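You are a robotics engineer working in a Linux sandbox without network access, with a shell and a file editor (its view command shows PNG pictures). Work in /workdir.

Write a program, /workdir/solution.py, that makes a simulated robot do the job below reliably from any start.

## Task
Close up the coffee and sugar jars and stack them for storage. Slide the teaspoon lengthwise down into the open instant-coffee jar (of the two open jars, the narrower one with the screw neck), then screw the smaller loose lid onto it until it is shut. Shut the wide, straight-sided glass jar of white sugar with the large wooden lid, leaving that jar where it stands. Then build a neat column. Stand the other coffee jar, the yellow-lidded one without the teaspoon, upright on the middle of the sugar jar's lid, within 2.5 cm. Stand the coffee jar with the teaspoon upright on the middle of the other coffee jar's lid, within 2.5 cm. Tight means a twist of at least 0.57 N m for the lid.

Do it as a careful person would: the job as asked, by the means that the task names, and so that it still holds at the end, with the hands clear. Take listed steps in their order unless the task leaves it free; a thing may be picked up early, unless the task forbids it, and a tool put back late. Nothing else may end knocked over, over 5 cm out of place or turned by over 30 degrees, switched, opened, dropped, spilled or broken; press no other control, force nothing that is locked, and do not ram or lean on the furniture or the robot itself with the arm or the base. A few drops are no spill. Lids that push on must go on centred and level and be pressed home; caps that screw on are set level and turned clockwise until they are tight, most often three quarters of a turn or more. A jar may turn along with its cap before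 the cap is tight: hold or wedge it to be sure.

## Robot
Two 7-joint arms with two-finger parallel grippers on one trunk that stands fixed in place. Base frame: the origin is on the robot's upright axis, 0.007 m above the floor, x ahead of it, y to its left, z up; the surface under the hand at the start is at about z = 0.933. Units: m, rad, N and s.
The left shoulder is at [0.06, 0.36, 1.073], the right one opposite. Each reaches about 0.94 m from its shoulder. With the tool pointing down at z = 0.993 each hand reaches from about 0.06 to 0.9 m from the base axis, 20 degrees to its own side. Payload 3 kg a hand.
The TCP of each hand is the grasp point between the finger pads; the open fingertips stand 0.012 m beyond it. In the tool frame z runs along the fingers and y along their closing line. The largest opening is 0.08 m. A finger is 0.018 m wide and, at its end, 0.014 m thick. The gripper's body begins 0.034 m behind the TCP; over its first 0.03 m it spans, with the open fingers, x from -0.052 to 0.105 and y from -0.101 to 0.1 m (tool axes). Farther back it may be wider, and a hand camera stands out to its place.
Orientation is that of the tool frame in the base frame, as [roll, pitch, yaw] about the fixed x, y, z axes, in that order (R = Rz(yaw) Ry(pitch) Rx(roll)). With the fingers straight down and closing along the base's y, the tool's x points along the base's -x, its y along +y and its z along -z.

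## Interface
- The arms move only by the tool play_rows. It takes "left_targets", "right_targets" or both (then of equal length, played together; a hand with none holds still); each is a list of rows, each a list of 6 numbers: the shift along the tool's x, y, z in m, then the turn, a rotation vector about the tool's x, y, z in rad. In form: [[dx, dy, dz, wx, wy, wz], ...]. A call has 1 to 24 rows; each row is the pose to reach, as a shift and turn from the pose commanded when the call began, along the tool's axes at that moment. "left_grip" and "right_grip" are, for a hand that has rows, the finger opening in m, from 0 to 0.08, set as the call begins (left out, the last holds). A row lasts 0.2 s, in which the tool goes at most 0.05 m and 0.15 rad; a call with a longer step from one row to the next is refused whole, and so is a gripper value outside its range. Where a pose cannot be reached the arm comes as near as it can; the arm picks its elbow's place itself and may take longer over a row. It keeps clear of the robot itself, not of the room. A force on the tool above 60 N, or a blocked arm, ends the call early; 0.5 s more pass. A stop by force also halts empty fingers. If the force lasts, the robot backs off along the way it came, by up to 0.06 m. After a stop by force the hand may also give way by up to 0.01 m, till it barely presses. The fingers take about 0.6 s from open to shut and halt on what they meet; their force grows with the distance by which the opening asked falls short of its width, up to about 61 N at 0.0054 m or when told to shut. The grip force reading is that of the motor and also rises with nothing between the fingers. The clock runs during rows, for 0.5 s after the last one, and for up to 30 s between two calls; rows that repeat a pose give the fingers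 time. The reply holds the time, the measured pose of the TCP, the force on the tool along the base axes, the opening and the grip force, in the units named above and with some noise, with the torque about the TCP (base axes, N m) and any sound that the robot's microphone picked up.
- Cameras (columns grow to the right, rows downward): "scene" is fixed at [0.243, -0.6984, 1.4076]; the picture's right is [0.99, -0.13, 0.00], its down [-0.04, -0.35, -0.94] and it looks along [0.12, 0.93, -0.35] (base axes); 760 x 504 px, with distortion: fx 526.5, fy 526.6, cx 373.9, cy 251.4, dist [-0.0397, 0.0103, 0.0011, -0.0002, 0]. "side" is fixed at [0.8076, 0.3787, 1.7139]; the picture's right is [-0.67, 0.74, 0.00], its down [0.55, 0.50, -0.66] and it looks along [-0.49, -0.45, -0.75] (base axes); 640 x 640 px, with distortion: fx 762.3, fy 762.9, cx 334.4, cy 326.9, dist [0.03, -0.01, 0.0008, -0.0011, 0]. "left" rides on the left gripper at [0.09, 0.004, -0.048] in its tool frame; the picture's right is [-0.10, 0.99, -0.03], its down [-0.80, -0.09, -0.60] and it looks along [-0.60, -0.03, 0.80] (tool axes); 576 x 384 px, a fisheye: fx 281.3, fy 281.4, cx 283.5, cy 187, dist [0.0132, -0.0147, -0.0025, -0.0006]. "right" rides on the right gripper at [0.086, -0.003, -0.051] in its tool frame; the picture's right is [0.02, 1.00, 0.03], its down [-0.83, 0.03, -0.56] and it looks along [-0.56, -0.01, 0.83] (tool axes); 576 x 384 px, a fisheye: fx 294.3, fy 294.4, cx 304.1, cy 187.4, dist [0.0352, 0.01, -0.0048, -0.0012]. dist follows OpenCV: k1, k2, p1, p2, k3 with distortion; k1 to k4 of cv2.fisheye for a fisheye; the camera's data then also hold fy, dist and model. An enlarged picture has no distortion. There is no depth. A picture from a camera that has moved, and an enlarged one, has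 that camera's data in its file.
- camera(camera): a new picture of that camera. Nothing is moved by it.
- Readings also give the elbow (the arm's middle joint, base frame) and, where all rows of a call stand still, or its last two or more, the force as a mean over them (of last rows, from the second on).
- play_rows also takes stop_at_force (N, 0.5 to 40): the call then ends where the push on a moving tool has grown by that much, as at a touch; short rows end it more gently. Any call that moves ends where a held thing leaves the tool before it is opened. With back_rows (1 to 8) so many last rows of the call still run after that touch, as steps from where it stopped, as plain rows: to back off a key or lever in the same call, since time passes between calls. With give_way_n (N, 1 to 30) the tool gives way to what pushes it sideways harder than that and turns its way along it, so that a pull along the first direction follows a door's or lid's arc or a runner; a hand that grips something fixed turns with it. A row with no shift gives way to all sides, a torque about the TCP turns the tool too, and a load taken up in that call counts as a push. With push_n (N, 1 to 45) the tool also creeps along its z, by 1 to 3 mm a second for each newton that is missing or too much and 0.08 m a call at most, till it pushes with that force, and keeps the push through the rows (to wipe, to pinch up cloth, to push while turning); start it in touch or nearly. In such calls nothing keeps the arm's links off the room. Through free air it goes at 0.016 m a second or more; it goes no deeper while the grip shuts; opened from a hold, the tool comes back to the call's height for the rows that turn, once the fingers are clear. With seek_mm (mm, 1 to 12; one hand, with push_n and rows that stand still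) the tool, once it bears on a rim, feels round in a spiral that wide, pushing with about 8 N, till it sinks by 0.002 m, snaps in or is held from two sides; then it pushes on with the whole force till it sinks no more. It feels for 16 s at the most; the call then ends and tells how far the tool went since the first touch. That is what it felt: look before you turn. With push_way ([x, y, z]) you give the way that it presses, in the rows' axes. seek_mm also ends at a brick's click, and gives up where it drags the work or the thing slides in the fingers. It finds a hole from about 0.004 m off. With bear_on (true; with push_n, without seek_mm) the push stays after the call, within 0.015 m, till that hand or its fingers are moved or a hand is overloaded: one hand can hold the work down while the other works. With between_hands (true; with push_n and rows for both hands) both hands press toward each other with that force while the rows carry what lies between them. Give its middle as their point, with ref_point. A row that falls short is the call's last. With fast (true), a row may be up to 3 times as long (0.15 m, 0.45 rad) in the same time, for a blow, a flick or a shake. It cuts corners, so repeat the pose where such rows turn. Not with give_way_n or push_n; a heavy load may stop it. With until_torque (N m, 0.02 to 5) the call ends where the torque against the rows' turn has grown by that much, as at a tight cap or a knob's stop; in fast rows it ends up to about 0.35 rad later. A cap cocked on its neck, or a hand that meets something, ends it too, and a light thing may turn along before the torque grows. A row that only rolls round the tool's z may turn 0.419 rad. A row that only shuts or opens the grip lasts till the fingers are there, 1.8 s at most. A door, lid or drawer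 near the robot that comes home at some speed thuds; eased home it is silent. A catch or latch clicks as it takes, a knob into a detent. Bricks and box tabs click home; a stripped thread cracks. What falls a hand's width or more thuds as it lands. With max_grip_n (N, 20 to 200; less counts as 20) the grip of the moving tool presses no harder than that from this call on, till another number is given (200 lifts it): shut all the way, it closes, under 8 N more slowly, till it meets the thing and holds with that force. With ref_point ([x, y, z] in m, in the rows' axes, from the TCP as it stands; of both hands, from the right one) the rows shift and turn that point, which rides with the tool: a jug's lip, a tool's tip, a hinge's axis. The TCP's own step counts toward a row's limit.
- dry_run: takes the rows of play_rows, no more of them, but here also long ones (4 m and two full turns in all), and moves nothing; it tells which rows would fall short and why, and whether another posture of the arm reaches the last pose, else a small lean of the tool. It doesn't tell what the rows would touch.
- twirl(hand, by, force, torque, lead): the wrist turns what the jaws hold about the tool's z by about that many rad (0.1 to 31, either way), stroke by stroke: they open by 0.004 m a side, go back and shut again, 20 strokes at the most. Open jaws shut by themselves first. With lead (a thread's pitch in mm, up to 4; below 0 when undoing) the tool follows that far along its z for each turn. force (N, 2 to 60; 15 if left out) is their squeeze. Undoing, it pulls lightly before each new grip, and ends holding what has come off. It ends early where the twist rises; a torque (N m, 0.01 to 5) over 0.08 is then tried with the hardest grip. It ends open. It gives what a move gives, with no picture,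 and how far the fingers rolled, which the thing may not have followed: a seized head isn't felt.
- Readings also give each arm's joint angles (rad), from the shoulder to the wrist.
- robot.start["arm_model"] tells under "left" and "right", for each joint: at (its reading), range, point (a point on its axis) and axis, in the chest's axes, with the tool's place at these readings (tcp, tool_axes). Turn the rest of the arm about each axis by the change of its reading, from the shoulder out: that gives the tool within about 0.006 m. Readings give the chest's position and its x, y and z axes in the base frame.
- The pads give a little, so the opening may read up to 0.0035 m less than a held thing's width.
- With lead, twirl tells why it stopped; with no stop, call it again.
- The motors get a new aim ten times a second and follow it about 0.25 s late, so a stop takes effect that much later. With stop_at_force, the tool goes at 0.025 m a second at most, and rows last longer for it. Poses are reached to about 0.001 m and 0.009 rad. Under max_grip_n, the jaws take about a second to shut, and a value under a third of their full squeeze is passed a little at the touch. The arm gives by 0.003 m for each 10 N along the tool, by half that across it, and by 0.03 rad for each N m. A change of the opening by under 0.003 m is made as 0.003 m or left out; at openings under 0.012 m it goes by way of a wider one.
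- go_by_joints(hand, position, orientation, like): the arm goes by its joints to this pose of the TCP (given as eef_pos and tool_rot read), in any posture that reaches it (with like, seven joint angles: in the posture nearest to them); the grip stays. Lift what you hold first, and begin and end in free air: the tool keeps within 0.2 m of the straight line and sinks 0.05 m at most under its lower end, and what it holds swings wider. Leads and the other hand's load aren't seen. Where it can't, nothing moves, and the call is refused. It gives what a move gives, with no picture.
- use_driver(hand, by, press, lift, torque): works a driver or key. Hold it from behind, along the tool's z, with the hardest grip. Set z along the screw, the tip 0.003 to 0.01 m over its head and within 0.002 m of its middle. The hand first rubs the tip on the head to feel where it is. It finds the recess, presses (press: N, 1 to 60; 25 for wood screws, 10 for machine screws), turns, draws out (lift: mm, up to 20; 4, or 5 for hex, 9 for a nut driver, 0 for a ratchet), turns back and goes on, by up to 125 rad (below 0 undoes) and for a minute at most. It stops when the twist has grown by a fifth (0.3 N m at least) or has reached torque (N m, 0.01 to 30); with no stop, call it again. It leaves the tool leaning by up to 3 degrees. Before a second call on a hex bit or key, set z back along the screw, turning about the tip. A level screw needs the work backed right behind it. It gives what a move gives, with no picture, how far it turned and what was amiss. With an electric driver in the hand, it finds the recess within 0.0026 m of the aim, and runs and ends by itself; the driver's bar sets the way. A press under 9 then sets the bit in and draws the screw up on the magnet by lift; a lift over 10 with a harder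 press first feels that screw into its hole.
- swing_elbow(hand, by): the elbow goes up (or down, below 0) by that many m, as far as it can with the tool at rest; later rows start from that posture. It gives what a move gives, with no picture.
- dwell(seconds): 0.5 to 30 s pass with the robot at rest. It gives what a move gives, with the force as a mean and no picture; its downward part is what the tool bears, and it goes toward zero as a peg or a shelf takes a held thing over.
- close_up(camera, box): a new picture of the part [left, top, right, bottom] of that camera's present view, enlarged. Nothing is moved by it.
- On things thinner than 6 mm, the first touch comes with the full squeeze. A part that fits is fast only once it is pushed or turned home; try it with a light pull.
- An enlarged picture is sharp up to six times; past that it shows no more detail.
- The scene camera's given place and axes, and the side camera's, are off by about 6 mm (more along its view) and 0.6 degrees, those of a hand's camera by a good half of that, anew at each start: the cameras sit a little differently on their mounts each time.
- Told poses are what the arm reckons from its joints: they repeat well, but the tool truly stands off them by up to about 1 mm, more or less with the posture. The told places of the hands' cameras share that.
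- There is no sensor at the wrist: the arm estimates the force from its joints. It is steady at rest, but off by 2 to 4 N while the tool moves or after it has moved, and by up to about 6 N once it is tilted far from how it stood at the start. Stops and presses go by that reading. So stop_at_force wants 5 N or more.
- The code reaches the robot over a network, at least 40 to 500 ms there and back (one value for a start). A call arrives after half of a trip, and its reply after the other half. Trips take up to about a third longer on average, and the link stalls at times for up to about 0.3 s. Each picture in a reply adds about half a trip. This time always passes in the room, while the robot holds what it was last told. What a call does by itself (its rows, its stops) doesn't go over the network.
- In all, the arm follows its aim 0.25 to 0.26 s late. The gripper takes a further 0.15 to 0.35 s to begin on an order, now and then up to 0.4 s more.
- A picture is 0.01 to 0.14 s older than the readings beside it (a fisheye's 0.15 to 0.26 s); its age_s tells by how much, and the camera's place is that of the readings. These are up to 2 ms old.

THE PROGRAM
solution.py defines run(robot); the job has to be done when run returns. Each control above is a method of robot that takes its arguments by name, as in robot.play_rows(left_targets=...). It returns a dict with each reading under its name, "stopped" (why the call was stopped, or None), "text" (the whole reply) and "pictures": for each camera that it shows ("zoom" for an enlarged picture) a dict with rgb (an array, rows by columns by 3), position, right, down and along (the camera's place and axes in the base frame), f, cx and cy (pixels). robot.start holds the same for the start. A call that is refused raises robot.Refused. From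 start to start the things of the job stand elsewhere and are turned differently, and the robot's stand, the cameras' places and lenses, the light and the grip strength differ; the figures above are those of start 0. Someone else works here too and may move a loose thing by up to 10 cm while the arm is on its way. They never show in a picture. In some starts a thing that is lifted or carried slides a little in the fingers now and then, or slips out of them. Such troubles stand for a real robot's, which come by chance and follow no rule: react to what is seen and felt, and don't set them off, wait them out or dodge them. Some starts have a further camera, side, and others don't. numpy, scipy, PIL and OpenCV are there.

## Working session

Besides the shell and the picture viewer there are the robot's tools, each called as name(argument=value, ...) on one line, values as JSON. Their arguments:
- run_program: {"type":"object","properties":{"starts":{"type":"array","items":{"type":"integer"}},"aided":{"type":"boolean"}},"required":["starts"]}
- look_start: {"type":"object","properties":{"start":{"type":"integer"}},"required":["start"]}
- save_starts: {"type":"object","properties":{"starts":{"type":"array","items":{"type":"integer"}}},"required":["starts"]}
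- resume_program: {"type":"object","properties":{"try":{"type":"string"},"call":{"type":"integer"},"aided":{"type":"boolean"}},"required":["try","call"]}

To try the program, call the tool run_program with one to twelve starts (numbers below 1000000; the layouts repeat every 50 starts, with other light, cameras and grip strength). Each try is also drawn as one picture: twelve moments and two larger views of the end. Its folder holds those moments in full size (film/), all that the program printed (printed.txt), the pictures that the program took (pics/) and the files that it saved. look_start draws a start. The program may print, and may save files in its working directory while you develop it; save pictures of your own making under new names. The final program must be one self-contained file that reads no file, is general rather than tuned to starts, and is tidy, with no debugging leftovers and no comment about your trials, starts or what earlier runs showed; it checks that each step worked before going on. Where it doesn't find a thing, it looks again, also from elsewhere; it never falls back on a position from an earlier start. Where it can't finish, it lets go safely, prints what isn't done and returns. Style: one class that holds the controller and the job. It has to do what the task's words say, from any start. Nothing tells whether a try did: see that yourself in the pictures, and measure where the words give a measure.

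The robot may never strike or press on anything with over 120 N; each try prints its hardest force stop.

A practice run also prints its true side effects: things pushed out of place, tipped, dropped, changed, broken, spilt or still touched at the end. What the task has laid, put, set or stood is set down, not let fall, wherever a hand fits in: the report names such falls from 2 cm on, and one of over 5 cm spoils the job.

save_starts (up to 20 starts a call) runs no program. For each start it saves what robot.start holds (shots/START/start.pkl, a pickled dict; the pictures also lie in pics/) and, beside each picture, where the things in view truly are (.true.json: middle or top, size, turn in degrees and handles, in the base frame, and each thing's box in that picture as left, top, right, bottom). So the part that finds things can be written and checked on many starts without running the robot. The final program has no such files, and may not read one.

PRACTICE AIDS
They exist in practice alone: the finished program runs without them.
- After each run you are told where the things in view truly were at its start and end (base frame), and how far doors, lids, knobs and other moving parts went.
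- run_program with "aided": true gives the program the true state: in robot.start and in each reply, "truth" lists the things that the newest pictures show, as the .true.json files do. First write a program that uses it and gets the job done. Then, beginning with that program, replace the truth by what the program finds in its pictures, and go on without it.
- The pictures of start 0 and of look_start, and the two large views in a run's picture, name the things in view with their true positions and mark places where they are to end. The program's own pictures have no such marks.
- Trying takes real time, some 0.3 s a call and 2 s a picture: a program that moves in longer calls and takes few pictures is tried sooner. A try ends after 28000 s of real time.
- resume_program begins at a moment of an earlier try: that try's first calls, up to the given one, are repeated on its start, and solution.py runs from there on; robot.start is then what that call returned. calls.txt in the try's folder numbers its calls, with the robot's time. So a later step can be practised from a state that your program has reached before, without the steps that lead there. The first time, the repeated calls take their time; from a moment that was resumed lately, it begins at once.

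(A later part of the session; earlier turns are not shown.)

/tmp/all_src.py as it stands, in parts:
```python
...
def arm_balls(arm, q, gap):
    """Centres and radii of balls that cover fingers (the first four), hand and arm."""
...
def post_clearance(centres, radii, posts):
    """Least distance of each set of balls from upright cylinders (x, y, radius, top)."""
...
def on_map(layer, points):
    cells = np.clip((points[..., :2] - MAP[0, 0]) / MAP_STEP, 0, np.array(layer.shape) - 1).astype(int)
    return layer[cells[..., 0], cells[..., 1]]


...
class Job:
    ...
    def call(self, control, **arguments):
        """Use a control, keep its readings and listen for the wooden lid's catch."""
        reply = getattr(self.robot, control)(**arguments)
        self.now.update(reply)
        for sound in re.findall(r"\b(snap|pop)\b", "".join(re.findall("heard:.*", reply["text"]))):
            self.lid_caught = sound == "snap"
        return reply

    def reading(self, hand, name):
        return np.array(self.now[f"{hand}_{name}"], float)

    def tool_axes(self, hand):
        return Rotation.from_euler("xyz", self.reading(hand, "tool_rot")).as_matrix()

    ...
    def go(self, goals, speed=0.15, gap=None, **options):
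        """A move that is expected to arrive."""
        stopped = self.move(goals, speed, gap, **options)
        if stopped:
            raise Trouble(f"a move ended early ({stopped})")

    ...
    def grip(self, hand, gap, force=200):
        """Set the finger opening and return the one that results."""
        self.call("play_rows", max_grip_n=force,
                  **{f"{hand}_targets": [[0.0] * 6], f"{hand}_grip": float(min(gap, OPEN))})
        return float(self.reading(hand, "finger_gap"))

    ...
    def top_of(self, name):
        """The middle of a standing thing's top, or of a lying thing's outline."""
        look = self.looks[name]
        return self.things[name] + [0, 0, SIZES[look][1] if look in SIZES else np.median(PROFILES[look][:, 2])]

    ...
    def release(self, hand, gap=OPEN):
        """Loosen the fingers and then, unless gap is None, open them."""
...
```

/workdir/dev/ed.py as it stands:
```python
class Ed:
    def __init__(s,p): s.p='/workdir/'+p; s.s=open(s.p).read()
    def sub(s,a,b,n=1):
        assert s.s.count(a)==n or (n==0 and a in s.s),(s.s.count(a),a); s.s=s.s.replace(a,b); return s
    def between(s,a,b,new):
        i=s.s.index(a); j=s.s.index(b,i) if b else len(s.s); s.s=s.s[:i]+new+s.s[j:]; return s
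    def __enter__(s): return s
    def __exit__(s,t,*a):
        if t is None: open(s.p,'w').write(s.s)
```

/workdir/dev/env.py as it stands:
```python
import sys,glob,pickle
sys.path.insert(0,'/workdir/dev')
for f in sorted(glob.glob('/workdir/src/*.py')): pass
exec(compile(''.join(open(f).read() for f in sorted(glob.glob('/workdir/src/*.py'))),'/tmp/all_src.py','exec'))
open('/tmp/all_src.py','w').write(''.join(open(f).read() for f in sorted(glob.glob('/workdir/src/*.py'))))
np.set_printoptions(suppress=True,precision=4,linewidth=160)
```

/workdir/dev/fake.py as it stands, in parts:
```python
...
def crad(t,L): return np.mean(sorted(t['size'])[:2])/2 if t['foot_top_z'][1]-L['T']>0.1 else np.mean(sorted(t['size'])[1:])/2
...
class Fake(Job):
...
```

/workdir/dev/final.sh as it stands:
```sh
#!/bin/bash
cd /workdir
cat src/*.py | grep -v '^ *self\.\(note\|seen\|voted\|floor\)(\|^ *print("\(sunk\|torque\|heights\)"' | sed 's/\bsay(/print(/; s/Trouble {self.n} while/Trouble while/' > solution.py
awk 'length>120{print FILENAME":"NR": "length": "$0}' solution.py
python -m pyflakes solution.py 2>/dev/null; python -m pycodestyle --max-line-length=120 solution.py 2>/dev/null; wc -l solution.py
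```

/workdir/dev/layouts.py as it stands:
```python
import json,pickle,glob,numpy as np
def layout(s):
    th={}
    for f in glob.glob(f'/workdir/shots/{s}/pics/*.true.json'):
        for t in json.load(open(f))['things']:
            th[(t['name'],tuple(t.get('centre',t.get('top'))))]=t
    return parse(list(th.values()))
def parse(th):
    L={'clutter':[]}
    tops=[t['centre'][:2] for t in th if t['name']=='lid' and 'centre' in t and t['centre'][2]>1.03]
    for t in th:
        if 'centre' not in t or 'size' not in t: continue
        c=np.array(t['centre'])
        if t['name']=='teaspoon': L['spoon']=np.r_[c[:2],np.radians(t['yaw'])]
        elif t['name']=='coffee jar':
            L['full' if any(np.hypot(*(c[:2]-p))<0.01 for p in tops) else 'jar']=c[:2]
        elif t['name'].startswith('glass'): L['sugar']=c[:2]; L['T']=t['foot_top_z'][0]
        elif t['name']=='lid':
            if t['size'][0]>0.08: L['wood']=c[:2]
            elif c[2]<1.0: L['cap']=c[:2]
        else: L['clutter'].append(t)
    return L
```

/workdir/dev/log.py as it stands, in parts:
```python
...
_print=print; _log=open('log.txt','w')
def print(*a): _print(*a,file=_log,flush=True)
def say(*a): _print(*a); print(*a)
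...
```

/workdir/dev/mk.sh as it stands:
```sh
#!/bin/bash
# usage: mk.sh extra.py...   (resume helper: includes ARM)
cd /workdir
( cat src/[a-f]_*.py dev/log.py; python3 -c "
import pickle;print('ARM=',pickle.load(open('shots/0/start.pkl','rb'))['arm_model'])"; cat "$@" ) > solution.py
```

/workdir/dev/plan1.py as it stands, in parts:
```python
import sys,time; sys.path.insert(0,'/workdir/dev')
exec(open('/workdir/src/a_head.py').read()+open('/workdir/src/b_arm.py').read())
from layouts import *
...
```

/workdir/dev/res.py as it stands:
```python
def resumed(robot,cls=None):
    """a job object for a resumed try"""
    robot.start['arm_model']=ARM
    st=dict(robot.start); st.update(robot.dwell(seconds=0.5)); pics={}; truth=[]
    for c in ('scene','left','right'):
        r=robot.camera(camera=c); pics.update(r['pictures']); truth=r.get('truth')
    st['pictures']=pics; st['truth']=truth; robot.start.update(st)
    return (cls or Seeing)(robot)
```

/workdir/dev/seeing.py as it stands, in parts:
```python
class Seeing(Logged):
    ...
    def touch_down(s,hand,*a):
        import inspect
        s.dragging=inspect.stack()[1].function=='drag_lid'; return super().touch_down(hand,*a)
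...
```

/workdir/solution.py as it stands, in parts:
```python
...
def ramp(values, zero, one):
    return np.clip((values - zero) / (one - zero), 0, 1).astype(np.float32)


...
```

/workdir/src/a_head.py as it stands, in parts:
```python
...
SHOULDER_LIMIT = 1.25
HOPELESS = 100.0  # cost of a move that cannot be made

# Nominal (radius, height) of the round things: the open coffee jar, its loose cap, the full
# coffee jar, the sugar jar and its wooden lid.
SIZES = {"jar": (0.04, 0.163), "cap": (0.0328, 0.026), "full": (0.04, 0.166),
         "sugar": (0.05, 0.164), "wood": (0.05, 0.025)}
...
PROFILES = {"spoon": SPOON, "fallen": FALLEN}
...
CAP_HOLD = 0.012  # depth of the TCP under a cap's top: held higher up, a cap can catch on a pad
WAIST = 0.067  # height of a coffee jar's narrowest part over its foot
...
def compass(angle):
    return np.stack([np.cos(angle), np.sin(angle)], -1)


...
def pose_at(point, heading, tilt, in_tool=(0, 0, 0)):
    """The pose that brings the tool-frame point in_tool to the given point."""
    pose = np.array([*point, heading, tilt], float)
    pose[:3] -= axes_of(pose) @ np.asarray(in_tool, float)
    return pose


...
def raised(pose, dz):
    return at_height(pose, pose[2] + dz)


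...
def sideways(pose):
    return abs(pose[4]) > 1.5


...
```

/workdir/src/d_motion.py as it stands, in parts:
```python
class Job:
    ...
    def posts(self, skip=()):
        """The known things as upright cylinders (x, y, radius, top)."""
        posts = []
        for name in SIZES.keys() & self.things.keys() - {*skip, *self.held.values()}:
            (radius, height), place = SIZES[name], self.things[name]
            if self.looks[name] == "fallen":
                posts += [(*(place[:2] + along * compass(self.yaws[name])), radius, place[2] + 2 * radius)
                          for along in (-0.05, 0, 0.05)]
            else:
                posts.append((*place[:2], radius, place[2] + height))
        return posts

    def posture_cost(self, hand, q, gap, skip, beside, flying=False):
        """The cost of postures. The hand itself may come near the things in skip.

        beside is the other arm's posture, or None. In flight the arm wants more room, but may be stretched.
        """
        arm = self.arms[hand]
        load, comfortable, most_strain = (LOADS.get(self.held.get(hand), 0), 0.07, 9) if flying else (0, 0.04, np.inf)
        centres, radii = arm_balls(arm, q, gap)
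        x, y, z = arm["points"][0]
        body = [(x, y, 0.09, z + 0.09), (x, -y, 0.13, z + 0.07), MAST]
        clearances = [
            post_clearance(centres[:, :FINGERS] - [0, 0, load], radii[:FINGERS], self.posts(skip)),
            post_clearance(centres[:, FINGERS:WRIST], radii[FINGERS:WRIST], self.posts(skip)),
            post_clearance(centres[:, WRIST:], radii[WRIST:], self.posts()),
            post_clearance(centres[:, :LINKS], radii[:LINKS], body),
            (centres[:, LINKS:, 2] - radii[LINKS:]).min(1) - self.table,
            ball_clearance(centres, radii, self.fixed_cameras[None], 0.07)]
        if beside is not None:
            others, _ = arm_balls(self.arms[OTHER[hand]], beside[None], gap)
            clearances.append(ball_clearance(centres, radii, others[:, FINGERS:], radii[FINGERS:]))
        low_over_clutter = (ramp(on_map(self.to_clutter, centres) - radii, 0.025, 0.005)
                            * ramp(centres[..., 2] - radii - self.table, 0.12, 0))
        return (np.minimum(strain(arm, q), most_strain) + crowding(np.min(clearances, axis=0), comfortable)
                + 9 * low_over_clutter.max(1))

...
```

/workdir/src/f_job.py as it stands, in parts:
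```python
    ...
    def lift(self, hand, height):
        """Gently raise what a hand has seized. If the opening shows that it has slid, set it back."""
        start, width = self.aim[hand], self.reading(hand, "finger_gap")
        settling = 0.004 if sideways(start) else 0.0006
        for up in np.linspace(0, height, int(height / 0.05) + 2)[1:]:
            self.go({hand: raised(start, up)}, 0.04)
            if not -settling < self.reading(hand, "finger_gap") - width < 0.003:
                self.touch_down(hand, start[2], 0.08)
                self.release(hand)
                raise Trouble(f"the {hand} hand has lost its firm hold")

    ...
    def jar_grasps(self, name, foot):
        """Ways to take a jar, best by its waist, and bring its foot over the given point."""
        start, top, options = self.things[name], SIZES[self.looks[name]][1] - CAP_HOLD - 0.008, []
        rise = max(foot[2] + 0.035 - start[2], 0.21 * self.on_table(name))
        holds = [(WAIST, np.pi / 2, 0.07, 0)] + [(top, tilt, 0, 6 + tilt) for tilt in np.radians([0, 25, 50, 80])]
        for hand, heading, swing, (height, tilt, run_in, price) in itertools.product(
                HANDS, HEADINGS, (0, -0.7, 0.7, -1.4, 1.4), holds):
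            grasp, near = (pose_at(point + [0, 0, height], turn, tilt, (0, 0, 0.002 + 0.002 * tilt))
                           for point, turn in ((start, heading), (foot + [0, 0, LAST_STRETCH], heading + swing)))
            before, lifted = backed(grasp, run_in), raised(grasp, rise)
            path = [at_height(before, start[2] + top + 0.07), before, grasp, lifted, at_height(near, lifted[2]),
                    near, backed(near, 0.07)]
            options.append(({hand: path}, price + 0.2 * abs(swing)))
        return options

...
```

run_program(starts=[40,46,49], aided=true)

```text
start 40: the program ran to its end; ended at 833 s after 421 calls; force stops 0; side effects: none; picture: runs/080_start40/film.png
truly, at the start (base frame, m): teaspoon middle [0.324, -0.027, 0.94], turned -179.0 degrees; coffee jar top [0.238, 0.134, 0.937], turned 5.0 degrees; coffee jar middle [0.238, 0.134, 1.015], turned 5.0 degrees; glass storage jar middle [0.458, 0.061, 1.015], turned -87.0 degrees; coffee jar middle [0.579, 0.065, 1.015], turned -82.0 degrees; lid middle [0.326, -0.113, 0.946], turned -89.0 degrees; lid middle [0.579, 0.065, 1.087], turned -82.0 degrees
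truly, at the end (base frame, m): teaspoon middle [0.458, 0.064, 1.346], turned 158.0 degrees; coffee jar top [0.46, 0.061, 1.283], turned -49.0 degrees; coffee jar middle [0.46, 0.061, 1.36], turned -49.0 degrees; glass storage jar middle [0.458, 0.061, 1.015], turned -87.0 degrees; coffee jar middle [0.46, 0.061, 1.194], turned -81.0 degrees; lid middle [0.458, 0.061, 1.1], turned -91.0 degrees; lid middle [0.46, 0.061, 1.266], turned -81.0 degrees; enamel mug middle [0.357, -0.508, 0.973], turned -93.0 degrees
truly, parts that move: spray bottle trigger turns from 0 (shut) to 20 (open) degrees: -0 at the start, -0 to -0 on the way, -0 at the end
  drag 39 [ 0.38 -0.2 ]
  moved 69 spoon [ -1. -90.   0.] yaw 2 tilt 13 hands [0.78, 0.07]
  there? 71 spoon False [ -10.9   13.9 -117.1] q 0.06 true err 0.3 89.5 3.1 yaw -1.5
  survey 103 7 wo 0.40/0.06 ca 0.77/0.15 fu 0.64/0.06 su 0.44/0.14 ja 0.12/0.02 sp 0.98/0.22 []
  drag 110 [ 0.36 -0.28]
  moved 168 spoon [ 13.   4. -19.] yaw -101 tilt 80 hands [0.61, 0.06]
The job is done.
END 421 caught True wood [0, 0, 85] full [2, 0, 94] jar [0, 0, 166] cap [0, 0, 72] spoon [-2, 3, -14] [191, 171]  c0:0 j0:-4 f90:0 j90:-4

start 46: the program ran to its end; ended at 1201 s after 523 calls; force stops 0; side effects: none; picture: runs/080_start46/film.png
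truly, at the start (base frame, m): teaspoon middle [0.657, 0.047, 0.953], turned 148.0 degrees; coffee jar top [0.694, 0.184, 0.95], turned -99.0 degrees; coffee jar middle [0.694, 0.184, 1.027], turned -99.0 degrees; glass storage jar middle [0.744, -0.237, 1.028], turned 9.0 degrees; coffee jar middle [0.866, 0.053, 1.027], turned -56.0 degrees; lid middle [0.679, -0.105, 0.958], turned -81.0 degrees; lid middle [0.866, 0.053, 1.099], turned -56.0 degrees
truly, at the end (base frame, m): teaspoon middle [0.741, -0.233, 1.359], turned 98.0 degrees; coffee jar top [0.743, -0.236, 1.296], turned 125.0 degrees; coffee jar middle [0.743, -0.236, 1.373], turned 125.0 degrees; glass storage jar middle [0.744, -0.237, 1.028], turned 9.0 degrees; coffee jar middle [0.744, -0.236, 1.207], turned -93.0 degrees; lid middle [0.744, -0.237, 1.112], turned -80.0 degrees; lid middle [0.744, -0.236, 1.279], turned -93.0 degrees
truly, parts that move: spray bottle trigger turns from 0 (shut) to 20 (open) degrees: -0 at the start, -0 to -0 on the way, -0 at the end
  moved 83 spoon [  7.  10. -17.] yaw -204 tilt 81 hands [0.06, 0.84]
  drag 200 [0.62 0.04]
  slide 239 wood l [12.  1. 11.] tilt 1 h 0.19
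  slide 241 wood l [-3.  0. -2.] tilt 4 h 0.16
  shift 341 jar [0.64 0.24]
  slide 358 jar l [-25.   0.   0.] tilt 1 h 0.06
Trouble 366 while standing the jar with the teaspoon on top: the left hand has lost its firm hold
  shift 388 jar [0.64 0.24]
Trouble 412 while standing the jar with the teaspoon on top: the right hand has lost its firm hold
  shift 433 jar [0.64 0.24]
The job is done.
END 523 caught True wood [0, 0, 84] full [0, 1, 95] jar [-1, 0, 166] cap [0, 0, 72] spoon [-2, 3, -14] [172, 177]  c0:0 j0:0 f90:0 j90:78 j90:78 j90:-8 j90:-8

start 49: the program ran to its end; ended at 893 s after 438 calls; force stops 0; side effects: none; picture: runs/080_start49/film.png
truly, at the start (base frame, m): teaspoon middle [0.378, 0.127, 0.949], turned 101.0 degrees; coffee jar top [0.492, 0.165, 0.946], turned -12.0 degrees; coffee jar middle [0.492, 0.165, 1.023], turned -12.0 degrees; glass storage jar middle [0.545, 0.0, 1.024], turned -82.0 degrees; coffee jar middle [0.658, 0.021, 1.023], turned 21.0 degrees; lid middle [0.458, -0.165, 0.954], turned -88.0 degrees; lid middle [0.658, 0.021, 1.095], turned 21.0 degrees
truly, at the end (base frame, m): teaspoon middle [0.54, 0.001, 1.355], turned -81.0 degrees; coffee jar top [0.539, 0.005, 1.291], turned -21.0 degrees; coffee jar middle [0.539, 0.005, 1.369], turned -21.0 degrees; glass storage jar middle [0.545, 0.0, 1.024], turned -82.0 degrees; coffee jar middle [0.539, 0.004, 1.203], turned 18.0 degrees; lid middle [0.545, 0.0, 1.108], turned -86.0 degrees; lid middle [0.539, 0.005, 1.275], turned 18.0 degrees
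truly, parts that move: spray bottle trigger turns from 0 (shut) to 20 (open) degrees: -0 at the start, -0 to -0 on the way, -0 at the end
  shift 41 jar [0.4 0.3]
  moved 58 spoon [ 9. -1.  0.] yaw -1 tilt 2 hands [0.58, 0.13]
  survey 109 7 wo 0.40/0.05 ca 0.71/0.20 fu 0.65/0.09 su 0.48/0.17 ja 0.20/0.05 sp 0.99/0.25 []
The job is done.
END 438 caught True wood [0, 0, 84] full [-6, 4, 95] jar [0, 1, 166] cap [0, 0, 72] spoon [1, -4, -14] [122, 99]  j90:0 c0:0 j0:-1 f80:5 j90:-9
```

```bash
cd /workdir && cat dev/seg.sh && dev/seg.sh 080_start49 52 64 | cut -c1-170; echo ----; grep -n "f80\|t80" runs/080_start49/log.txt | head -3
```

```text
#!/bin/bash
# seg.sh run from to [grep -v pattern]
sed -n "/^$2 /,/^$3 /p" /workdir/runs/$1/log.txt | grep -v "dwell\|close_${4:+\|$4}" | sed 's/play_r//; s/stopped in //; s/the commanded.*//; s/the force on the tool changed by as much as was asked/touch/' | tr -s ' ' | cut -c1-200
52 117s r [0.4168 0.1653 1.2403] h-0 t90 F[-1.4 -0.5 -0.5] Tz 0.03 g 0.08 
53 120s r [0.4158 0.1649 1.1533] h-0 t90 F[-0.1 -0.8 1.7] Tz 0.1 g 0.08 
 fit jar [ 1.4 -0.1 0. ] q 0.61
 there? 55 jar True [ 1.4 -0.1 0. ] q 0.61 true err -0.4 -0.1 -1.6
56 125s r [0.4166 0.1648 1.0804] h-0 t90 F[-0.6 0.9 -0.8] Tz -0.12 g 0.08 
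57 129s r [0.4166 0.1652 1.0076] h-0 t90 F[-1.2 -0.8 0.4] Tz 0.17 g 0.08 
58 133s r [0.4864 0.1654 1.0072] h-0 t90 F[ 0. -0.7 1.3] Tz 0.08 g 0.08 
 moved 58 spoon [ 9. -1. 0.] yaw -1 tilt 2 hands [0.58, 0.13]
 ~ spoon [0.387 0.126 0.949] yaw 100 tilt 2 z [0.941 0.956]
59 135s r [0.4863 0.165 1.0077] h-0 t90 F[-0.5 -0.6 1.4] Tz 0.04 g 0.0722 
60 137s r [0.4862 0.1652 1.0492] h-0 t90 F[-2.8 -1.6 -3.3] Tz -0.11 g 0.0722 
 ~ jar [0.491 0.165 1.065] yaw -12 tilt 0 z [0.983 1.146] in r [16. 0. 5.]
61 139s r [0.4871 0.1648 1.0911] h-0 t90 F[ 0.2 0.6 -4. ] Tz -0.32 g 0.0722 
 ~ jar [0.492 0.165 1.107] yaw -12 tilt 0 z [1.025 1.188] in r [16. -0. 5.]
62 142s r [0.4863 0.1652 1.1331] h-0 t90 F[ 0.2 0.8 -4.8] Tz -0.34 g 0.0722 
 ~ jar [0.492 0.165 1.149] yaw -12 tilt 0 z [1.067 1.23 ] in r [16. 0. 6.]
63 144s r [0.4865 0.1649 1.175 ] h-0 t90 F[ 0.1 -0.2 -4.5] Tz -0.19 g 0.0722 
 ~ jar [0.492 0.165 1.191] yaw -12 tilt 0 z [1.109 1.272] in r [16. -0. 5.]
64 146s r [0.4863 0.1653 1.2175] h-0 t90 F[-0.9 -1.6 -3.7] Tz 0.01 g 0.0722 
----
667:343 704s go_by_ l [0.66   0.0252 1.241 ] h240 t80 F[-1.  -2.7  2.9] Tz 0.02 g 0.0035  
668:344 706s play_r l [0.6602 0.0251 1.2419] h240 t80 F[-1.4 -3.5  2.3] Tz 0.07 g 0.08  
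669:345 708s play_r l [0.6603 0.0253 1.1572] h240 t80 F[-0.1 -2.1  2.1] Tz 0.06 g 0.08  
```

```bash
cd /workdir && dev/seg.sh 080_start46 354 362 | cut -c1-170; echo ----; dev/seg.sh 080_start46 399 408 | cut -c1-170; echo ---; dev/seg.sh 080_start46 235 243 | cut -c1-230
```

```text
354 798s l [0.5967 0.2617 1.0128] h60 t90 F[-0.5 -1.3 -0.1] Tz -0.08 g 0.08 
355 802s l [0.6316 0.3225 1.0129] h60 t90 F[-1.5 -2.8 -1.6] Tz -0.23 g 0.08 
356 804s l [0.6316 0.3223 1.0129] h60 t90 F[-2.2 -2.4 -0.1] Tz -0.19 g 0.0722 
357 806s l [0.6315 0.3225 1.0549] h60 t90 F[-0.5 -0.9 -6.9] Tz 0.0 g 0.0722 
 ~ spoon [0.63 0.328 1.055] yaw 137 tilt 66 z [0.988 1.122] in l [ 0. -4. 4.]
 ~ jar [0.634 0.326 1.069] yaw 164 tilt 0 z [0.988 1.151] in l [14. 0. 4.]
 ~ cap [0.634 0.327 1.141] yaw -175 tilt 0 z [1.128 1.154] in l [86. -0. 5.]
358 810s l [0.6313 0.3224 1.0973] h60 t90 F[-0.3 -2. -6.3] Tz -0.04 g 0.0772 
 slide 358 jar l [-25. 0. 0.] tilt 1 h 0.06
 ~ spoon [0.63 0.327 1.071] yaw 140 tilt 67 z [1.004 1.139] in l [-26. -3. 3.]
 ~ jar [0.634 0.326 1.086] yaw 165 tilt 1 z [1.003 1.168] in l [-11. 1. 4.]
 ~ cap [0.634 0.327 1.158] yaw -174 tilt 1 z [1.144 1.171] in l [61. 0. 5.]
359 811s l [0.6313 0.3224 1.0929] h60 t90 F[-1. -2. -3.3] Tz -0.05 g 0.0772 
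 ~ spoon [0.63 0.327 1.067] yaw 140 tilt 67 z [0.999 1.134] in l [-26. -3. 3.]
 ~ jar [0.634 0.326 1.081] yaw 165 tilt 1 z [0.999 1.164] in l [-12. 1. 4.]
 ~ cap [0.634 0.327 1.153] yaw -174 tilt 1 z [1.14 1.167] in l [60. 0. 5.]
360 816s l [0.6317 0.322 1.063 ] h60 t90 F[-1.4 -2. -3.6] Tz -0.02 g 0.0772 
 ~ spoon [0.631 0.327 1.037] yaw 140 tilt 67 z [0.97 1.104] in l [-26. -3. 4.]
 ~ jar [0.634 0.326 1.051] yaw 165 tilt 1 z [0.969 1.134] in l [-12. -0. 5.]
 ~ cap [0.634 0.327 1.123] yaw -174 tilt 1 z [1.11 1.137] in l [60. -1. 5.]
361 820s l [0.6316 0.322 1.0394] h60 t90 F[-1.9 -1.4 -3.7] Tz -0.11 g 0.0772 STOP row 18 (left hand): touch; 
 ~ spoon [0.63 0.327 1.013] yaw 139 tilt 67 z [0.946 1.081] in l [-26. -4. 4.]
 ~ jar [0.634 0.326 1.028] yaw 165 tilt 1 z [0.946 1.11 ] in l [-11. 0. 5.]
 ~ cap [0.634 0.327 1.1 ] yaw -174 tilt 1 z [1.086 1.113] in l [61. -1. 6.]
362 822s l [0.6317 0.3221 1.0396] h60 t90 F[-1.6 -1.6 -0.6] Tz -0.08 g 0.08 
----
399 913s r [0.5689 0.2884 1.1618] h30 t90 F[-1.5 1.4 -1. ] Tz -0.54 g 0.08 
 fit jar [-0.3 -0.2 0. ] q 0.80
 there? 401 jar True [-0.3 -0.2 0. ] q 0.80 true err -0.7 0.1 0.1
402 919s r [0.5692 0.2888 1.0872] h30 t90 F[-0.1 1. -0.9] Tz -0.49 g 0.08 
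403 923s r [0.5694 0.2888 1.0132] h30 t90 F[-1. 0.2 -0.9] Tz -0.31 g 0.08 
404 927s r [0.63 0.3239 1.0131] h30 t90 F[-1.2 0.2 -2. ] Tz -0.41 g 0.08 
405 929s r [0.63 0.3234 1.0134] h30 t90 F[ 0.1 0.3 -1.3] Tz -0.37 g 0.0722 
 ~ jar [0.634 0.326 1.027] yaw 165 tilt 0 z [0.946 1.109] in r [14. -0. 5.]
 ~ cap [0.634 0.326 1.099] yaw -174 tilt 0 z [1.086 1.112] in r [86. -0. 5.]
406 932s r [0.6294 0.3237 1.0548] h30 t90 F[ 0.1 1. -5.7] Tz -0.32 g 0.0772 
 ~ spoon [0.63 0.327 1.034] yaw 139 tilt 67 z [0.966 1.101] in r [-21. -3. 2.]
 ~ jar [0.634 0.326 1.048] yaw 166 tilt 1 z [0.966 1.13 ] in r [-7. 0. 5.]
 ~ cap [0.633 0.327 1.12 ] yaw -174 tilt 1 z [1.106 1.134] in r [65. -1. 5.]
407 936s r [0.6298 0.3235 1.0344] h30 t90 F[ 0.5 1.4 -2.8] Tz -0.31 g 0.0772 STOP row 17 (right hand): touch; 
 ~ spoon [0.631 0.327 1.013] yaw 139 tilt 67 z [0.946 1.081] in r [-21. -2. 3.]
 ~ jar [0.634 0.326 1.028] yaw 166 tilt 1 z [0.945 1.11 ] in r [-6. -0. 5.]
 ~ cap [0.633 0.327 1.1 ] yaw -174 tilt 1 z [1.086 1.113] in r [66. -2. 5.]
408 937s r [0.6298 0.3234 1.0346] h30 t90 F[ 0.1 -0.2 -1.4] Tz -0.24 g 0.08 
---
235 539s l [0.6083 0.1076 0.9708] h100 t-28 F[-1. 0. 1.5] Tz 0.18 g 0.0499 | r [ 0.6321 -0.025 0.9739] h280 t-10 F[-0.8 0. 1.2] Tz 0.01 g 0.0499 
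236 542s l [0.6128 0.0936 0.9707] h100 t-28 F[-5.6 15.1 -0.7] Tz 0.0 g 0.0503 | r [ 0.6313 -0.0125 0.9741] h280 t-10 F[ 2. -12.9 0.4] Tz -0.08 g 0.0503 
 ~ wood [0.622 0.039 0.959] yaw -81 tilt 0 z [0.946 0.971] in l [-44. -1. 36.] in r [-49. 0. 24.]
237 543s l [0.612 0.0937 0.9903] h100 t-28 F[-4.1 12. -2.8] Tz 0.12 g 0.0503 | r [ 0.6309 -0.0125 0.9938] h280 t-9 F[ 2. -12.3 -1.3] Tz 0.07 g 0.0503 
 ~ wood [0.622 0.039 0.978] yaw -81 tilt 0 z [0.965 0.991] in l [-43. 0. 37.] in r [-49. -0. 24.]
238 546s l [0.6126 0.0934 1.1667] h100 t-28 F[-3.1 12.2 -2.4] Tz 0.06 g 0.0503 | r [ 0.631 -0.0126 1.17 ] h280 t-9 F[ 2.2 -12.4 -1.9] Tz -0.04 g 0.0507 
 ~ wood [0.622 0.039 1.154] yaw -81 tilt 0 z [1.141 1.167] in l [-43. -1. 37.] in r [-49. 0. 24.]
239 551s l [ 0.7353 -0.1833 1.162 ] h100 t-50 F[-7.8 14.5 1.2] Tz 0.05 g 0.0511 | r [ 0.7528 -0.2904 1.17 ] h279 t-9 F[ 4.1 -11.6 0.1] Tz -0.25 g 0.0507 
 slide 239 wood l [12. 1. 11.] tilt 1 h 0.19
 ~ wood [ 0.745 -0.239 1.155] yaw -81 tilt 1 z [1.141 1.168] in l [-31. 0. 48.] in r [-49. -1. 23.]
240 553s l [ 0.7357 -0.1828 1.1422] h100 t-50 F[-6. 12.3 1.5] Tz -0.19 g 0.0507 | r [ 0.7538 -0.2899 1.1503] h279 t-9 F[ 3.6 -11.2 0.3] Tz -0.12 g 0.0507 
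 ~ wood [ 0.745 -0.238 1.135] yaw -81 tilt 1 z [1.121 1.148] in l [-30. -0. 48.] in r [-49. 0. 24.]
241 556s l [ 0.7355 -0.1823 1.1235] h100 t-50 F[-7. 11.8 0.9] Tz 0.13 g 0.0511 | r [ 0.7533 -0.2897 1.1376] h280 t-9 F[ 4.6 -11.7 6.6] Tz -0.3 g 0.0507 
 slide 241 wood l [-3. 0. -2.] tilt 4 h 0.16
 ~ wood [ 0.745 -0.238 1.12 ] yaw -81 tilt 4 z [1.103 1.137] in l [-34. -0. 46.] in r [-49. -0. 26.]
242 558s l [ 0.7282 -0.1503 1.1235] h100 t-50 F[-2.1 -1.4 -0.4] Tz 0.18 g 0.0499 | r [ 0.7584 -0.3195 1.1325] h280 t-10 F[-0.3 1.2 -1.7] Tz -0.2 g 0.0499 
 ~ wood [ 0.744 -0.237 1.114] yaw -80 tilt 0 z [1.101 1.127] in l [-49. 1. 74.] in r [-79. -0. 33.]
243 560s l [ 0.728 -0.1504 1.1607] h100 t-50 F[-1.9 0.5 -0.6] Tz 0.19 g 0.0499 | r [ 0.7581 -0.3202 1.1699] h280 t-10 F[1.6 1.8 0.2] Tz -0.16 g 0.0499 
```

```bash
cd /workdir && dev/seg.sh 080_start49 340 376 | cut -c1-150
```

```text
340 693s go_by_ l [0.6738 0.0544 1.245 ] h240 t23 F[-1.6 -2. 0.5] Tz 0.0 g 0.0035 
 fit full [ 0.2 -0.3 0. ] q 0.75
 located full -0.2 0.2 -0.3
 plan reach the full coffee jar: best 8.81 ok 11/600 cpu 61
343 704s go_by_ l [0.66 0.0252 1.241 ] h240 t80 F[-1. -2.7 2.9] Tz 0.02 g 0.0035 
344 706s l [0.6602 0.0251 1.2419] h240 t80 F[-1.4 -3.5 2.3] Tz 0.07 g 0.08 
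345 708s l [0.6603 0.0253 1.1572] h240 t80 F[-0.1 -2.1 2.1] Tz 0.06 g 0.08 
 fit full [0.7 0.4 0. ] q 0.63
 there? 347 full True [0.7 0.4 0. ] q 0.63 true err -0.2 0.2 -0.3
348 714s l [0.6603 0.0251 1.0882] h240 t80 F[-0.7 -3.3 2. ] Tz 0.07 g 0.08 
349 715s l [0.6603 0.0252 1.0884] h240 t80 F[-0.6 -3.3 1.9] Tz 0.06 g 0.08 
350 716s l [0.6603 0.0252 1.0884] h240 t80 F[-0.6 -3.6 1.9] Tz 0.07 g 0.0644 
351 719s l [0.6606 0.0253 1.1311] h240 t80 F[ 0.1 -1.9 -5.5] Tz -0.04 g 0.0645 
 ~ full [0.658 0.022 1.066] yaw 21 tilt 1 z [0.984 1.148] in l [-63. 1. 15.]
352 721s l [0.6604 0.0252 1.1743] h240 t80 F[ 0.6 -0.6 -3.8] Tz -0.06 g 0.0646 
 ~ full [0.658 0.022 1.109] yaw 21 tilt 1 z [1.027 1.191] in l [-64. 0. 15.]
353 724s l [0.6607 0.0252 1.2172] h240 t80 F[-0.3 -4.2 -3.9] Tz -0.21 g 0.0647 
 ~ full [0.657 0.022 1.152] yaw 21 tilt 1 z [1.069 1.235] in l [-63. 2. 16.]
354 726s l [0.6607 0.0255 1.2605] h240 t80 F[ 0.1 -1.7 -6. ] Tz -0.03 g 0.0648 
 ~ full [0.656 0.023 1.195] yaw 21 tilt 2 z [1.112 1.278] in l [-64. 3. 16.]
355 728s l [0.6606 0.0252 1.3029] h240 t80 F[-0.8 -0.7 -5.7] Tz -0.16 g 0.0649 
 ~ full [0.656 0.023 1.238] yaw 21 tilt 3 z [1.153 1.322] in l [-63. 3. 15.]
356 730s l [0.5473 0.004 1.303 ] h240 t80 F[ 1. -3.2 -1.9] Tz -0.14 g 0.0649 
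 ~ full [0.542 0.002 1.238] yaw 21 tilt 3 z [1.153 1.322] in l [-63. 4. 16.]
357 731s l [0.547 0.0042 1.2936] h240 t80 F[-0.4 -2.1 -3.7] Tz 0.24 g 0.0649 
 ~ full [0.542 0.002 1.228] yaw 21 tilt 3 z [1.144 1.312] in l [-64. 3. 16.]
358 734s l [0.5468 0.004 1.2743] h240 t80 F[-0.4 -4.4 -4.1] Tz -0.01 g 0.0649 
 ~ full [0.542 0.002 1.209] yaw 21 tilt 3 z [1.125 1.293] in l [-64. 3. 16.]
359 736s l [0.5468 0.0045 1.2697] h240 t80 F[ 0.3 -5.8 -2.6] Tz -0.07 g 0.0649 STOP row 6 (left hand): touch; 
 ~ full [0.542 0.002 1.204] yaw 21 tilt 3 z [1.12 1.289] in l [-64. 3. 16.]
360 738s l [0.5465 0.0045 1.27 ] h240 t80 F[-1.1 -5.1 2.5] Tz -0.07 g 0.07 
 ~ full [0.541 0.002 1.204] yaw 21 tilt 1 z [1.121 1.287] in l [-64. 4. 16.]
361 739s l [0.5475 0.0047 1.27 ] h240 t80 F[-0.8 -4.4 2. ] Tz -0.02 g 0.08 
 ~ full [0.539 0.003 1.203] yaw 21 tilt 0 z [1.121 1.285] in l [-65. 6. 17.]
362 742s l [0.5815 0.0644 1.2818] h240 t80 F[ 0.4 -2.8 0.5] Tz -0.11 g 0.08 
 ~ full [0.539 0.005 1.203] yaw 18 tilt 0 z [1.121 1.285] in l [-65. 7. 85.]
 plan leave the column: best 4.06 ok 3/12 cpu 62
363 744s l [0.5444 0.2199 1.282 ] h240 t80 F[-0.5 -3.7 2.9] Tz -0.14 g 0.08 
 plan look at the table: best 1.39 ok 59/192 cpu 62
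 plan park an arm: best 2.33 ok 10/14 cpu 62
364 746s go_by_ l [0.4936 0.3385 1.3393] h235 t38 F[ 0.3 -0.7 1.9] Tz -0.02 g 0.08 
365 748s go_by_ l [0.4044 0.4984 1.3869] h222 t10 F[ 2.4 -1. 1.9] Tz 0.09 g 0.08 
366 750s go_by_ l [0.2302 0.6214 1.4387] h213 t-9 F[-0.6 0.6 1.4] Tz 0.03 g 0.08 
367 752s go_by_ l [0.0607 0.7392 1.3911] h209 t-0 F[-0.8 0.8 1.3] Tz 0.2 g 0.08 
368 756s go_by_ r [0.5026 0.0023 1.4068] h0 t23 F[0.4 1.5 0.6] Tz 0.13 g 0.05 
 fit full [-5.1 5.1 0. ] q 0.75
 plan leave the column: best 3.62 ok 6/12 cpu 62
371 760s r [ 0.4294 -0.1856 1.4074] h-0 t23 F[0.1 1.2 0.4] Tz 0.07 g 0.05 
 plan look at the table: best 2.53 ok 60/192 cpu 62
372 762s go_by_ r [ 0.5027 -0.0137 1.4067] h30 t23 F[-2.1 0.7 0.9] Tz -0.11 g 0.05 
 fit full [-0.2 -0.4 0. ] q 0.74
 located full 0.1 -0.1 0.3
 plan leave the column: best 3.99 ok 7/12 cpu 62
375 767s r [ 0.4286 -0.1856 1.4071] h30 t23 F[0.8 1. 0.8] Tz 0.04 g 0.05 
 plan look at the table: best 0.76 ok 60/192 cpu 62
376 769s go_by_ r [ 0.5026 -0.0137 1.4071] h30 t23 F[-1.4 -1.1 1.2] Tz 0.17 g 0.05 
```

```bash
cd /workdir && sed -n 296,325p runs/076_start49/calls.txt | cut -c1-200
```

```text
296 603.5 s go_by_joints
297 605.2 s play_rows
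298 607.4 s play_rows
299 608.6 s dwell
300 608.8 s close_up
301 612.9 s play_rows
302 613.8 s play_rows
303 615.6 s play_rows
304 617.9 s play_rows
305 621.1 s play_rows
306 623.4 s play_rows
307 625.7 s play_rows
308 628.0 s play_rows
309 630.1 s play_rows
310 631.1 s play_rows
311 634.4 s play_rows
312 635.8 s play_rows
313 637.5 s play_rows
314 638.8 s play_rows
315 641.7 s play_rows
316 644.2 s play_rows
317 647.3 s go_by_joints
318 651.5 s go_by_joints
319 652.7 s dwell
320 653.0 s close_up
321 656.0 s play_rows
322 657.8 s go_by_joints
323 659.0 s dwell
324 659.2 s close_up
325 662.1 s play_rows
```

```bash
cd /workdir && cat > dev/r18.py <<'EOF'
def run(robot):
    j=resumed(robot); h='left'; j.call('camera',camera='scene'); j.call('camera',camera='left')
    j.table=j.tr['full'][5]
    for hd,tilt,depth in ((240,80,.020),(240,80,.013),(240,80,.016),(240,90,.013),(240,90,.020),(247,80,.020),(247,80,.013),(240,70,.015)):
        v=j.tr['full']; t=np.radians(tilt)
        g=pose_at(np.r_[v[:2],j.table+0.166-depth],np.radians(hd),t,(0,0,0.002+0.002*t))
        try:
            j.go({h:g},0.03); g0=j.grip(h,0); out=[]
            for up in (0.03,0.06,0.09,0.12,0.09,0.06,0.03):
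                j.go({h:raised(g,up)},0.03); v=j.tr['full']; d=(v[:3]-j.reading(h,'eef_pos'))@j.tool_axes(h); out.append(f"{v[4]:.0f}/{d[1]*1000:.0f}")
            say(hd,tilt,depth,g0,j.reading(h,'finger_gap'),*out,(d*1000).round())
            j.touch_down(h,g[2],0.02); j.held[h]='full'; j.release(h)
        except Trouble as e: say(hd,tilt,depth,e)
EOF
dev/mk.sh dev/seeing.py dev/res.py dev/r18.py
```

```text
(no output)
```

resume_program(try="080_start49", call=349, aided=true)

```text
start 49: the program ran to its end; ended at 961 s after 124 calls; force stops 0; side effects: none; picture: runs/081_start49/film.png
truly, at the start (base frame, m): teaspoon middle [0.378, 0.127, 0.949], turned 101.0 degrees; coffee jar top [0.492, 0.165, 0.946], turned -12.0 degrees; coffee jar middle [0.492, 0.165, 1.023], turned -12.0 degrees; glass storage jar middle [0.545, 0.0, 1.024], turned -82.0 degrees; coffee jar middle [0.658, 0.021, 1.023], turned 21.0 degrees; lid middle [0.458, -0.165, 0.954], turned -88.0 degrees; lid middle [0.658, 0.021, 1.095], turned 21.0 degrees
truly, at the end (base frame, m): teaspoon middle [0.42, 0.355, 1.009], turned -88.0 degrees; coffee jar top [0.419, 0.359, 0.946], turned -29.0 degrees; coffee jar middle [0.419, 0.359, 1.023], turned -29.0 degrees; glass storage jar middle [0.545, 0.0, 1.024], turned -82.0 degrees; coffee jar middle [0.672, 0.015, 1.023], turned 19.0 degrees; lid middle [0.545, 0.0, 1.109], turned -86.0 degrees; lid middle [0.672, 0.015, 1.095], turned 19.0 degrees; saucer middle [0.79, -0.353, 0.952], turned -26.0 degrees; lid middle [0.419, 0.359, 1.095], turned -62.0 degrees; woven bamboo tray middle [1.075, -0.136, 0.981], turned -63.0 degrees
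truly, parts that move: spray bottle trigger turns from 0 (shut) to 20 (open) degrees: -0 at the start, -0 to -0 on the way, -0 at the end
240 80 0.02 0.0646 0.0646 0/-1 0/-1 0/0 0/1 0/0 0/-0 0/0 [-63.   0.  17.]
240 80 0.013 0.0646 0.0646 0/0 0/1 1/1 1/1 1/1 1/1 1/1 [-70.   1.  17.]
240 80 0.016 0.0644 0.0646 0/-0 1/-2 1/-2 1/-1 1/-2 1/-1 1/-2 [-67.  -2.  16.]
240 90 0.013 0.0643 0.0643 0/-1 0/0 0/0 0/0 0/0 0/0 0/-0 [-72.  -0.   6.]
240 90 0.02 0.0643 0.0644 0/1 1/0 1/1 1/1 2/2 2/2 2/2 [-64.   2.   6.]
247 80 0.02 0.064 0.064 0/0 0/-0 0/-0 0/-1 0/-1 0/0 0/-0 [-63.  -0.  16.]
247 80 0.013 0.064 0.064 0/-0 0/-0 0/-0 0/-0 0/-0 0/0 0/-1 [-70.  -1.  17.]
240 70 0.015 0.0645 0.0645 0/-0 0/-1 0/0 0/-0 0/-0 0/-0 0/-0 [-66.  -0.  28.]
```

```bash
cd /workdir && grep -h "^END" runs/*/log.txt | grep -o " [cjf]-\?[0-9]*:-\?[0-9]*" | grep -v "90:" | sort | uniq -c | tr -s ' \n' ' '; echo;  grep -h "^END" runs/*/log.txt | grep -o " [cjf]90:-\?[0-9]*" | sort | uniq -c | tr -s ' \n' ' '
```

```text
 40 c0:0 1 c0:142 2 f25:0 2 f50:0 1 f80:5 1 j-0:-653 2 j0:-1 2 j0:-2 3 j0:-3 2 j0:-4 1 j0:-562 31 j0:0 
 1 f90:-12 1 f90:-3 1 f90:-8 33 f90:0 1 f90:53 1 f90:56 1 f90:60 2 j90:-11 1 j90:-12 2 j90:-4 1 j90:-5 1 j90:-6 2 j90:-8 3 j90:-9 36 j90:0 1 j90:42 1 j90:68 1 j90:70 1 j90:76 2 j90:78 1 j90:80 
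```

```bash
cd /workdir && python3 - <<'EOF'
import sys; sys.path.insert(0,'dev')
from ed import Ed
with Ed('src/f_job.py') as e:
    e.sub('''        settling = 0.004 if sideways(start) else 0.0006
''','''        settling = 0.003 if sideways(start) else 0.0006
''')
    e.sub('''if not -settling < self.reading(hand, "finger_gap") - width < 0.003:''','''if abs(self.reading(hand, "finger_gap") - width) > settling:''')
    e.sub('''SIZES[self.looks[name]][1] - CAP_HOLD - 0.008, []''','''SIZES[self.looks[name]][1] - CAP_HOLD, []''')
    e.sub('''        holds = [(WAIST, np.pi / 2, 0.07, 0)] + [(top, tilt, 0, 6 + tilt) for tilt in np.radians([0, 25, 50, 80])]
''','''        holds = [(top - 0.008 * np.cos(tilt), tilt, 0, 6 + tilt) for tilt in np.radians([0, 25, 50, 80])]
''')
    e.sub('''(0, -0.7, 0.7, -1.4, 1.4), holds):''','''(0, -0.7, 0.7, -1.4, 1.4), [(WAIST, np.pi / 2, 0.07, 0), *holds]):''')
    e.sub('start[2] + top + 0.07)','start[2] + top + 0.062)')
with Ed('src/d_motion.py') as e:
    e.between('''        for name in SIZES.keys() & self.things''','''        return posts''','''        for name in self.things.keys() - {*skip, *self.held.values()}:
            look, place = self.looks[name], self.things[name]
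            if look in PROFILES:
                radius, height = (0.012, 0.014) if look == "spoon" else (0.04, 0.08)
                posts += [(*(place[:2] + along * compass(self.yaws[name])), radius, place[2] + height)
                          for along in (-0.05, 0, 0.05)]
            else:
                posts.append((*place[:2], SIZES[look][0], self.top_of(name)[2]))
''')
EOF
grep -n "posts(" src/*.py | cut -c1-150
```

```text
src/d_motion.py:141:    def posts(self, skip=()):
src/d_motion.py:165:            post_clearance(centres[:, :FINGERS] - [0, 0, load], radii[:FINGERS], self.posts(skip)),
src/d_motion.py:166:            post_clearance(centres[:, FINGERS:WRIST], radii[FINGERS:WRIST], self.posts(skip)),
src/d_motion.py:167:            post_clearance(centres[:, WRIST:], radii[WRIST:], self.posts()),
src/d_motion.py:300:        for hand, (x, y, _, top) in itertools.product(HANDS, self.posts()):
src/e_look.py:93:        options, posts = [], [post for post in self.posts() if np.linalg.norm(post[:2] - point[:2]) > 0.04]
src/e_look.py:125:        bare = cue_map([self.view_of(picture) for picture in pictures], cues, "table", self.table, self.posts(wanted))
src/e_look.py:134:            votes, yaws = lying_likeness(views, cues, look, self.table, self.posts(unplaced))
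src/f_job.py:535:                                for x, y, _, top in self.posts()):
```

```bash
cd /workdir && (time timeout 3000 python3 dev/fake.py 0-50) > /tmp/fake50.txt 2>&1; cut -c1-150 /tmp/fake50.txt
```

```text
Still running in the background as job /tmp/bash_jobs.1000/4db0df8f1671 (pid 20511).
```

```bash
cd /workdir && grep -v "ok | *\(DRAG\)\? *$" /tmp/fake50.txt | cut -c1-130
```

```text
2 e0.25 ok | teaspoon:9
5 e0.22 ok | SHIFT-jar
7 e0.16 ok | teaspoon:12 DRAG
9 e0.43 ok | unseen-jar:50 SHIFT-jar DRAG
11 e0.45 ok | unseen-cap:50 unseen-sugar:50 DRAG
12 e0.23 ok | unseen-full:50
13 e0.41 ok | unseen-sugar:50 DRAG
22 e0.22 ok | SHIFT-jar
24 e0.41 ok | SHIFT-jar
29 e0.20 ok | teaspoon:10
30 e0.24 ok | unseen-full:50 DRAG
32 e0.28 ok | unseen-cap:50
33 e0.19 ok | SHIFT-jar
36 e0.17 ok | DRAG clutter 0.003 ('spray bottle', 'hold the jar with both hands')
37 e0.14 ok | cap:13
43 e0.25 ok | SHIFT-jar
46 e0.57 ok | DRAG SHIFT-jar table:10 OFF {'jar', 'spoon'}
49 e0.33 ok | SHIFT-jar SHIFT-jar

real	18m50.911s
user	35m4.442s
sys	0m18.144s
```

```bash
cd /workdir && cat > dev/t_cl.py <<'EOF'
import sys; ARGS=sys.argv[1:]; __name__='m'
exec(open('/workdir/dev/fake.py').read())
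old=Fake.setq
def setq(s,h,q):
    old(s,h,q); c,r=arm_balls(s.arms[h],q[None],0.08)
    for t in s.L['clutter']:
        d=[post_clearance(c[:,i:i+1],r[i:i+1],[(*t['centre'][:2],crad(t,s.L),t['foot_top_z'][1])])[0] for i in range(len(r))]
        i=int(np.argmin(d))
        if d[i]<0.02: _print(s.log[-1][0],h,t['name'],np.round(t['centre'],2),t['size'],round(t['foot_top_z'][1]-s.table,2),i,c[0,i].round(2),r[i],round(d[i],3),on_map(s.to_clutter,c[0,i]).round(2))
Fake.setq=setq
Fake(int(ARGS[0])).run()
EOF
python3 dev/t_cl.py 36 | head; python3 - <<'EOF'
import sys; sys.path.insert(0,'/workdir/dev')
from layouts import layout
import numpy as np
o=[]
for k in range(50):
    L=layout(k)
    for t in L['clutter']:
        if t['foot_top_z'][1]-L['T']>0.12: o.append(f"{k}{t['name'][:3]}({t['centre'][0]:.2f},{t['centre'][1]:.2f},{t['foot_top_z'][1]-L['T']:.2f})")
print(*o)
EOF
```

```text
hold the jar with both hands right spray bottle [ 0.71 -0.47  1.08] [0.111, 0.058, 0.27] 0.27 24 [ 0.65 -0.44  1.25] 0.046 0.003 0.03
hold the jar with both hands right spray bottle [ 0.71 -0.47  1.08] [0.111, 0.058, 0.27] 0.27 24 [ 0.65 -0.44  1.25] 0.046 0.005 0.03
hold the jar with both hands right spray bottle [ 0.71 -0.47  1.08] [0.111, 0.058, 0.27] 0.27 24 [ 0.64 -0.43  1.25] 0.046 0.009 0.04
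hold the jar with both hands right spray bottle [ 0.71 -0.47  1.08] [0.111, 0.058, 0.27] 0.27 24 [ 0.64 -0.42  1.25] 0.046 0.017 0.05
hold the jar with both hands right spray bottle [ 0.71 -0.47  1.08] [0.111, 0.058, 0.27] 0.27 24 [ 0.64 -0.43  1.25] 0.046 0.011 0.04
hold the jar with both hands right spray bottle [ 0.71 -0.47  1.08] [0.111, 0.058, 0.27] 0.27 24 [ 0.65 -0.44  1.25] 0.046 0.005 0.03
hold the jar with both hands right spray bottle [ 0.71 -0.47  1.08] [0.111, 0.058, 0.27] 0.27 24 [ 0.65 -0.44  1.25] 0.046 0.003 0.03
36spr(0.71,-0.47,0.27)
```

```bash
cd /workdir && python3 - <<'EOF'
import sys; sys.path.insert(0,'dev')
from ed import Ed
with Ed('src/d_motion.py') as e:
    e.sub('''                            * ramp(centres[..., 2] - radii - self.table, 0.12, 0))
''','''                            * np.interp(centres[..., 2] - radii - self.table, *CLUTTER_PRICES))
''')
    e.sub('+ 9 * low_over_clutter.max(1))','+ low_over_clutter.max(1))')
with Ed('src/a_head.py') as e:
    e.sub('''HOPELESS = 100.0  # cost of a move that cannot be made
''','''HOPELESS = 100.0  # cost of a move that cannot be made
CLUTTER_PRICES = ((0, 0.1, 0.26, 0.3), (9, 1.5, 1.5, 0))  # heights, and the cost of passing strange things at them
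''')
EOF
python3 dev/t_cl.py 36 | head -3; dev/final.sh; cp solution.py dev/final_v4.py; python3 -c "import solution"; timeout 500 python3 dev/fake.py 46 49 19 35
```

```text
1568 solution.py
46 e0.57 ok | DRAG SHIFT-jar table:10 OFF {'jar', 'spoon'}
49 e0.33 ok | SHIFT-jar SHIFT-jar
19 e0.16 ok | DRAG
35 e0.24 ok | DRAG
```

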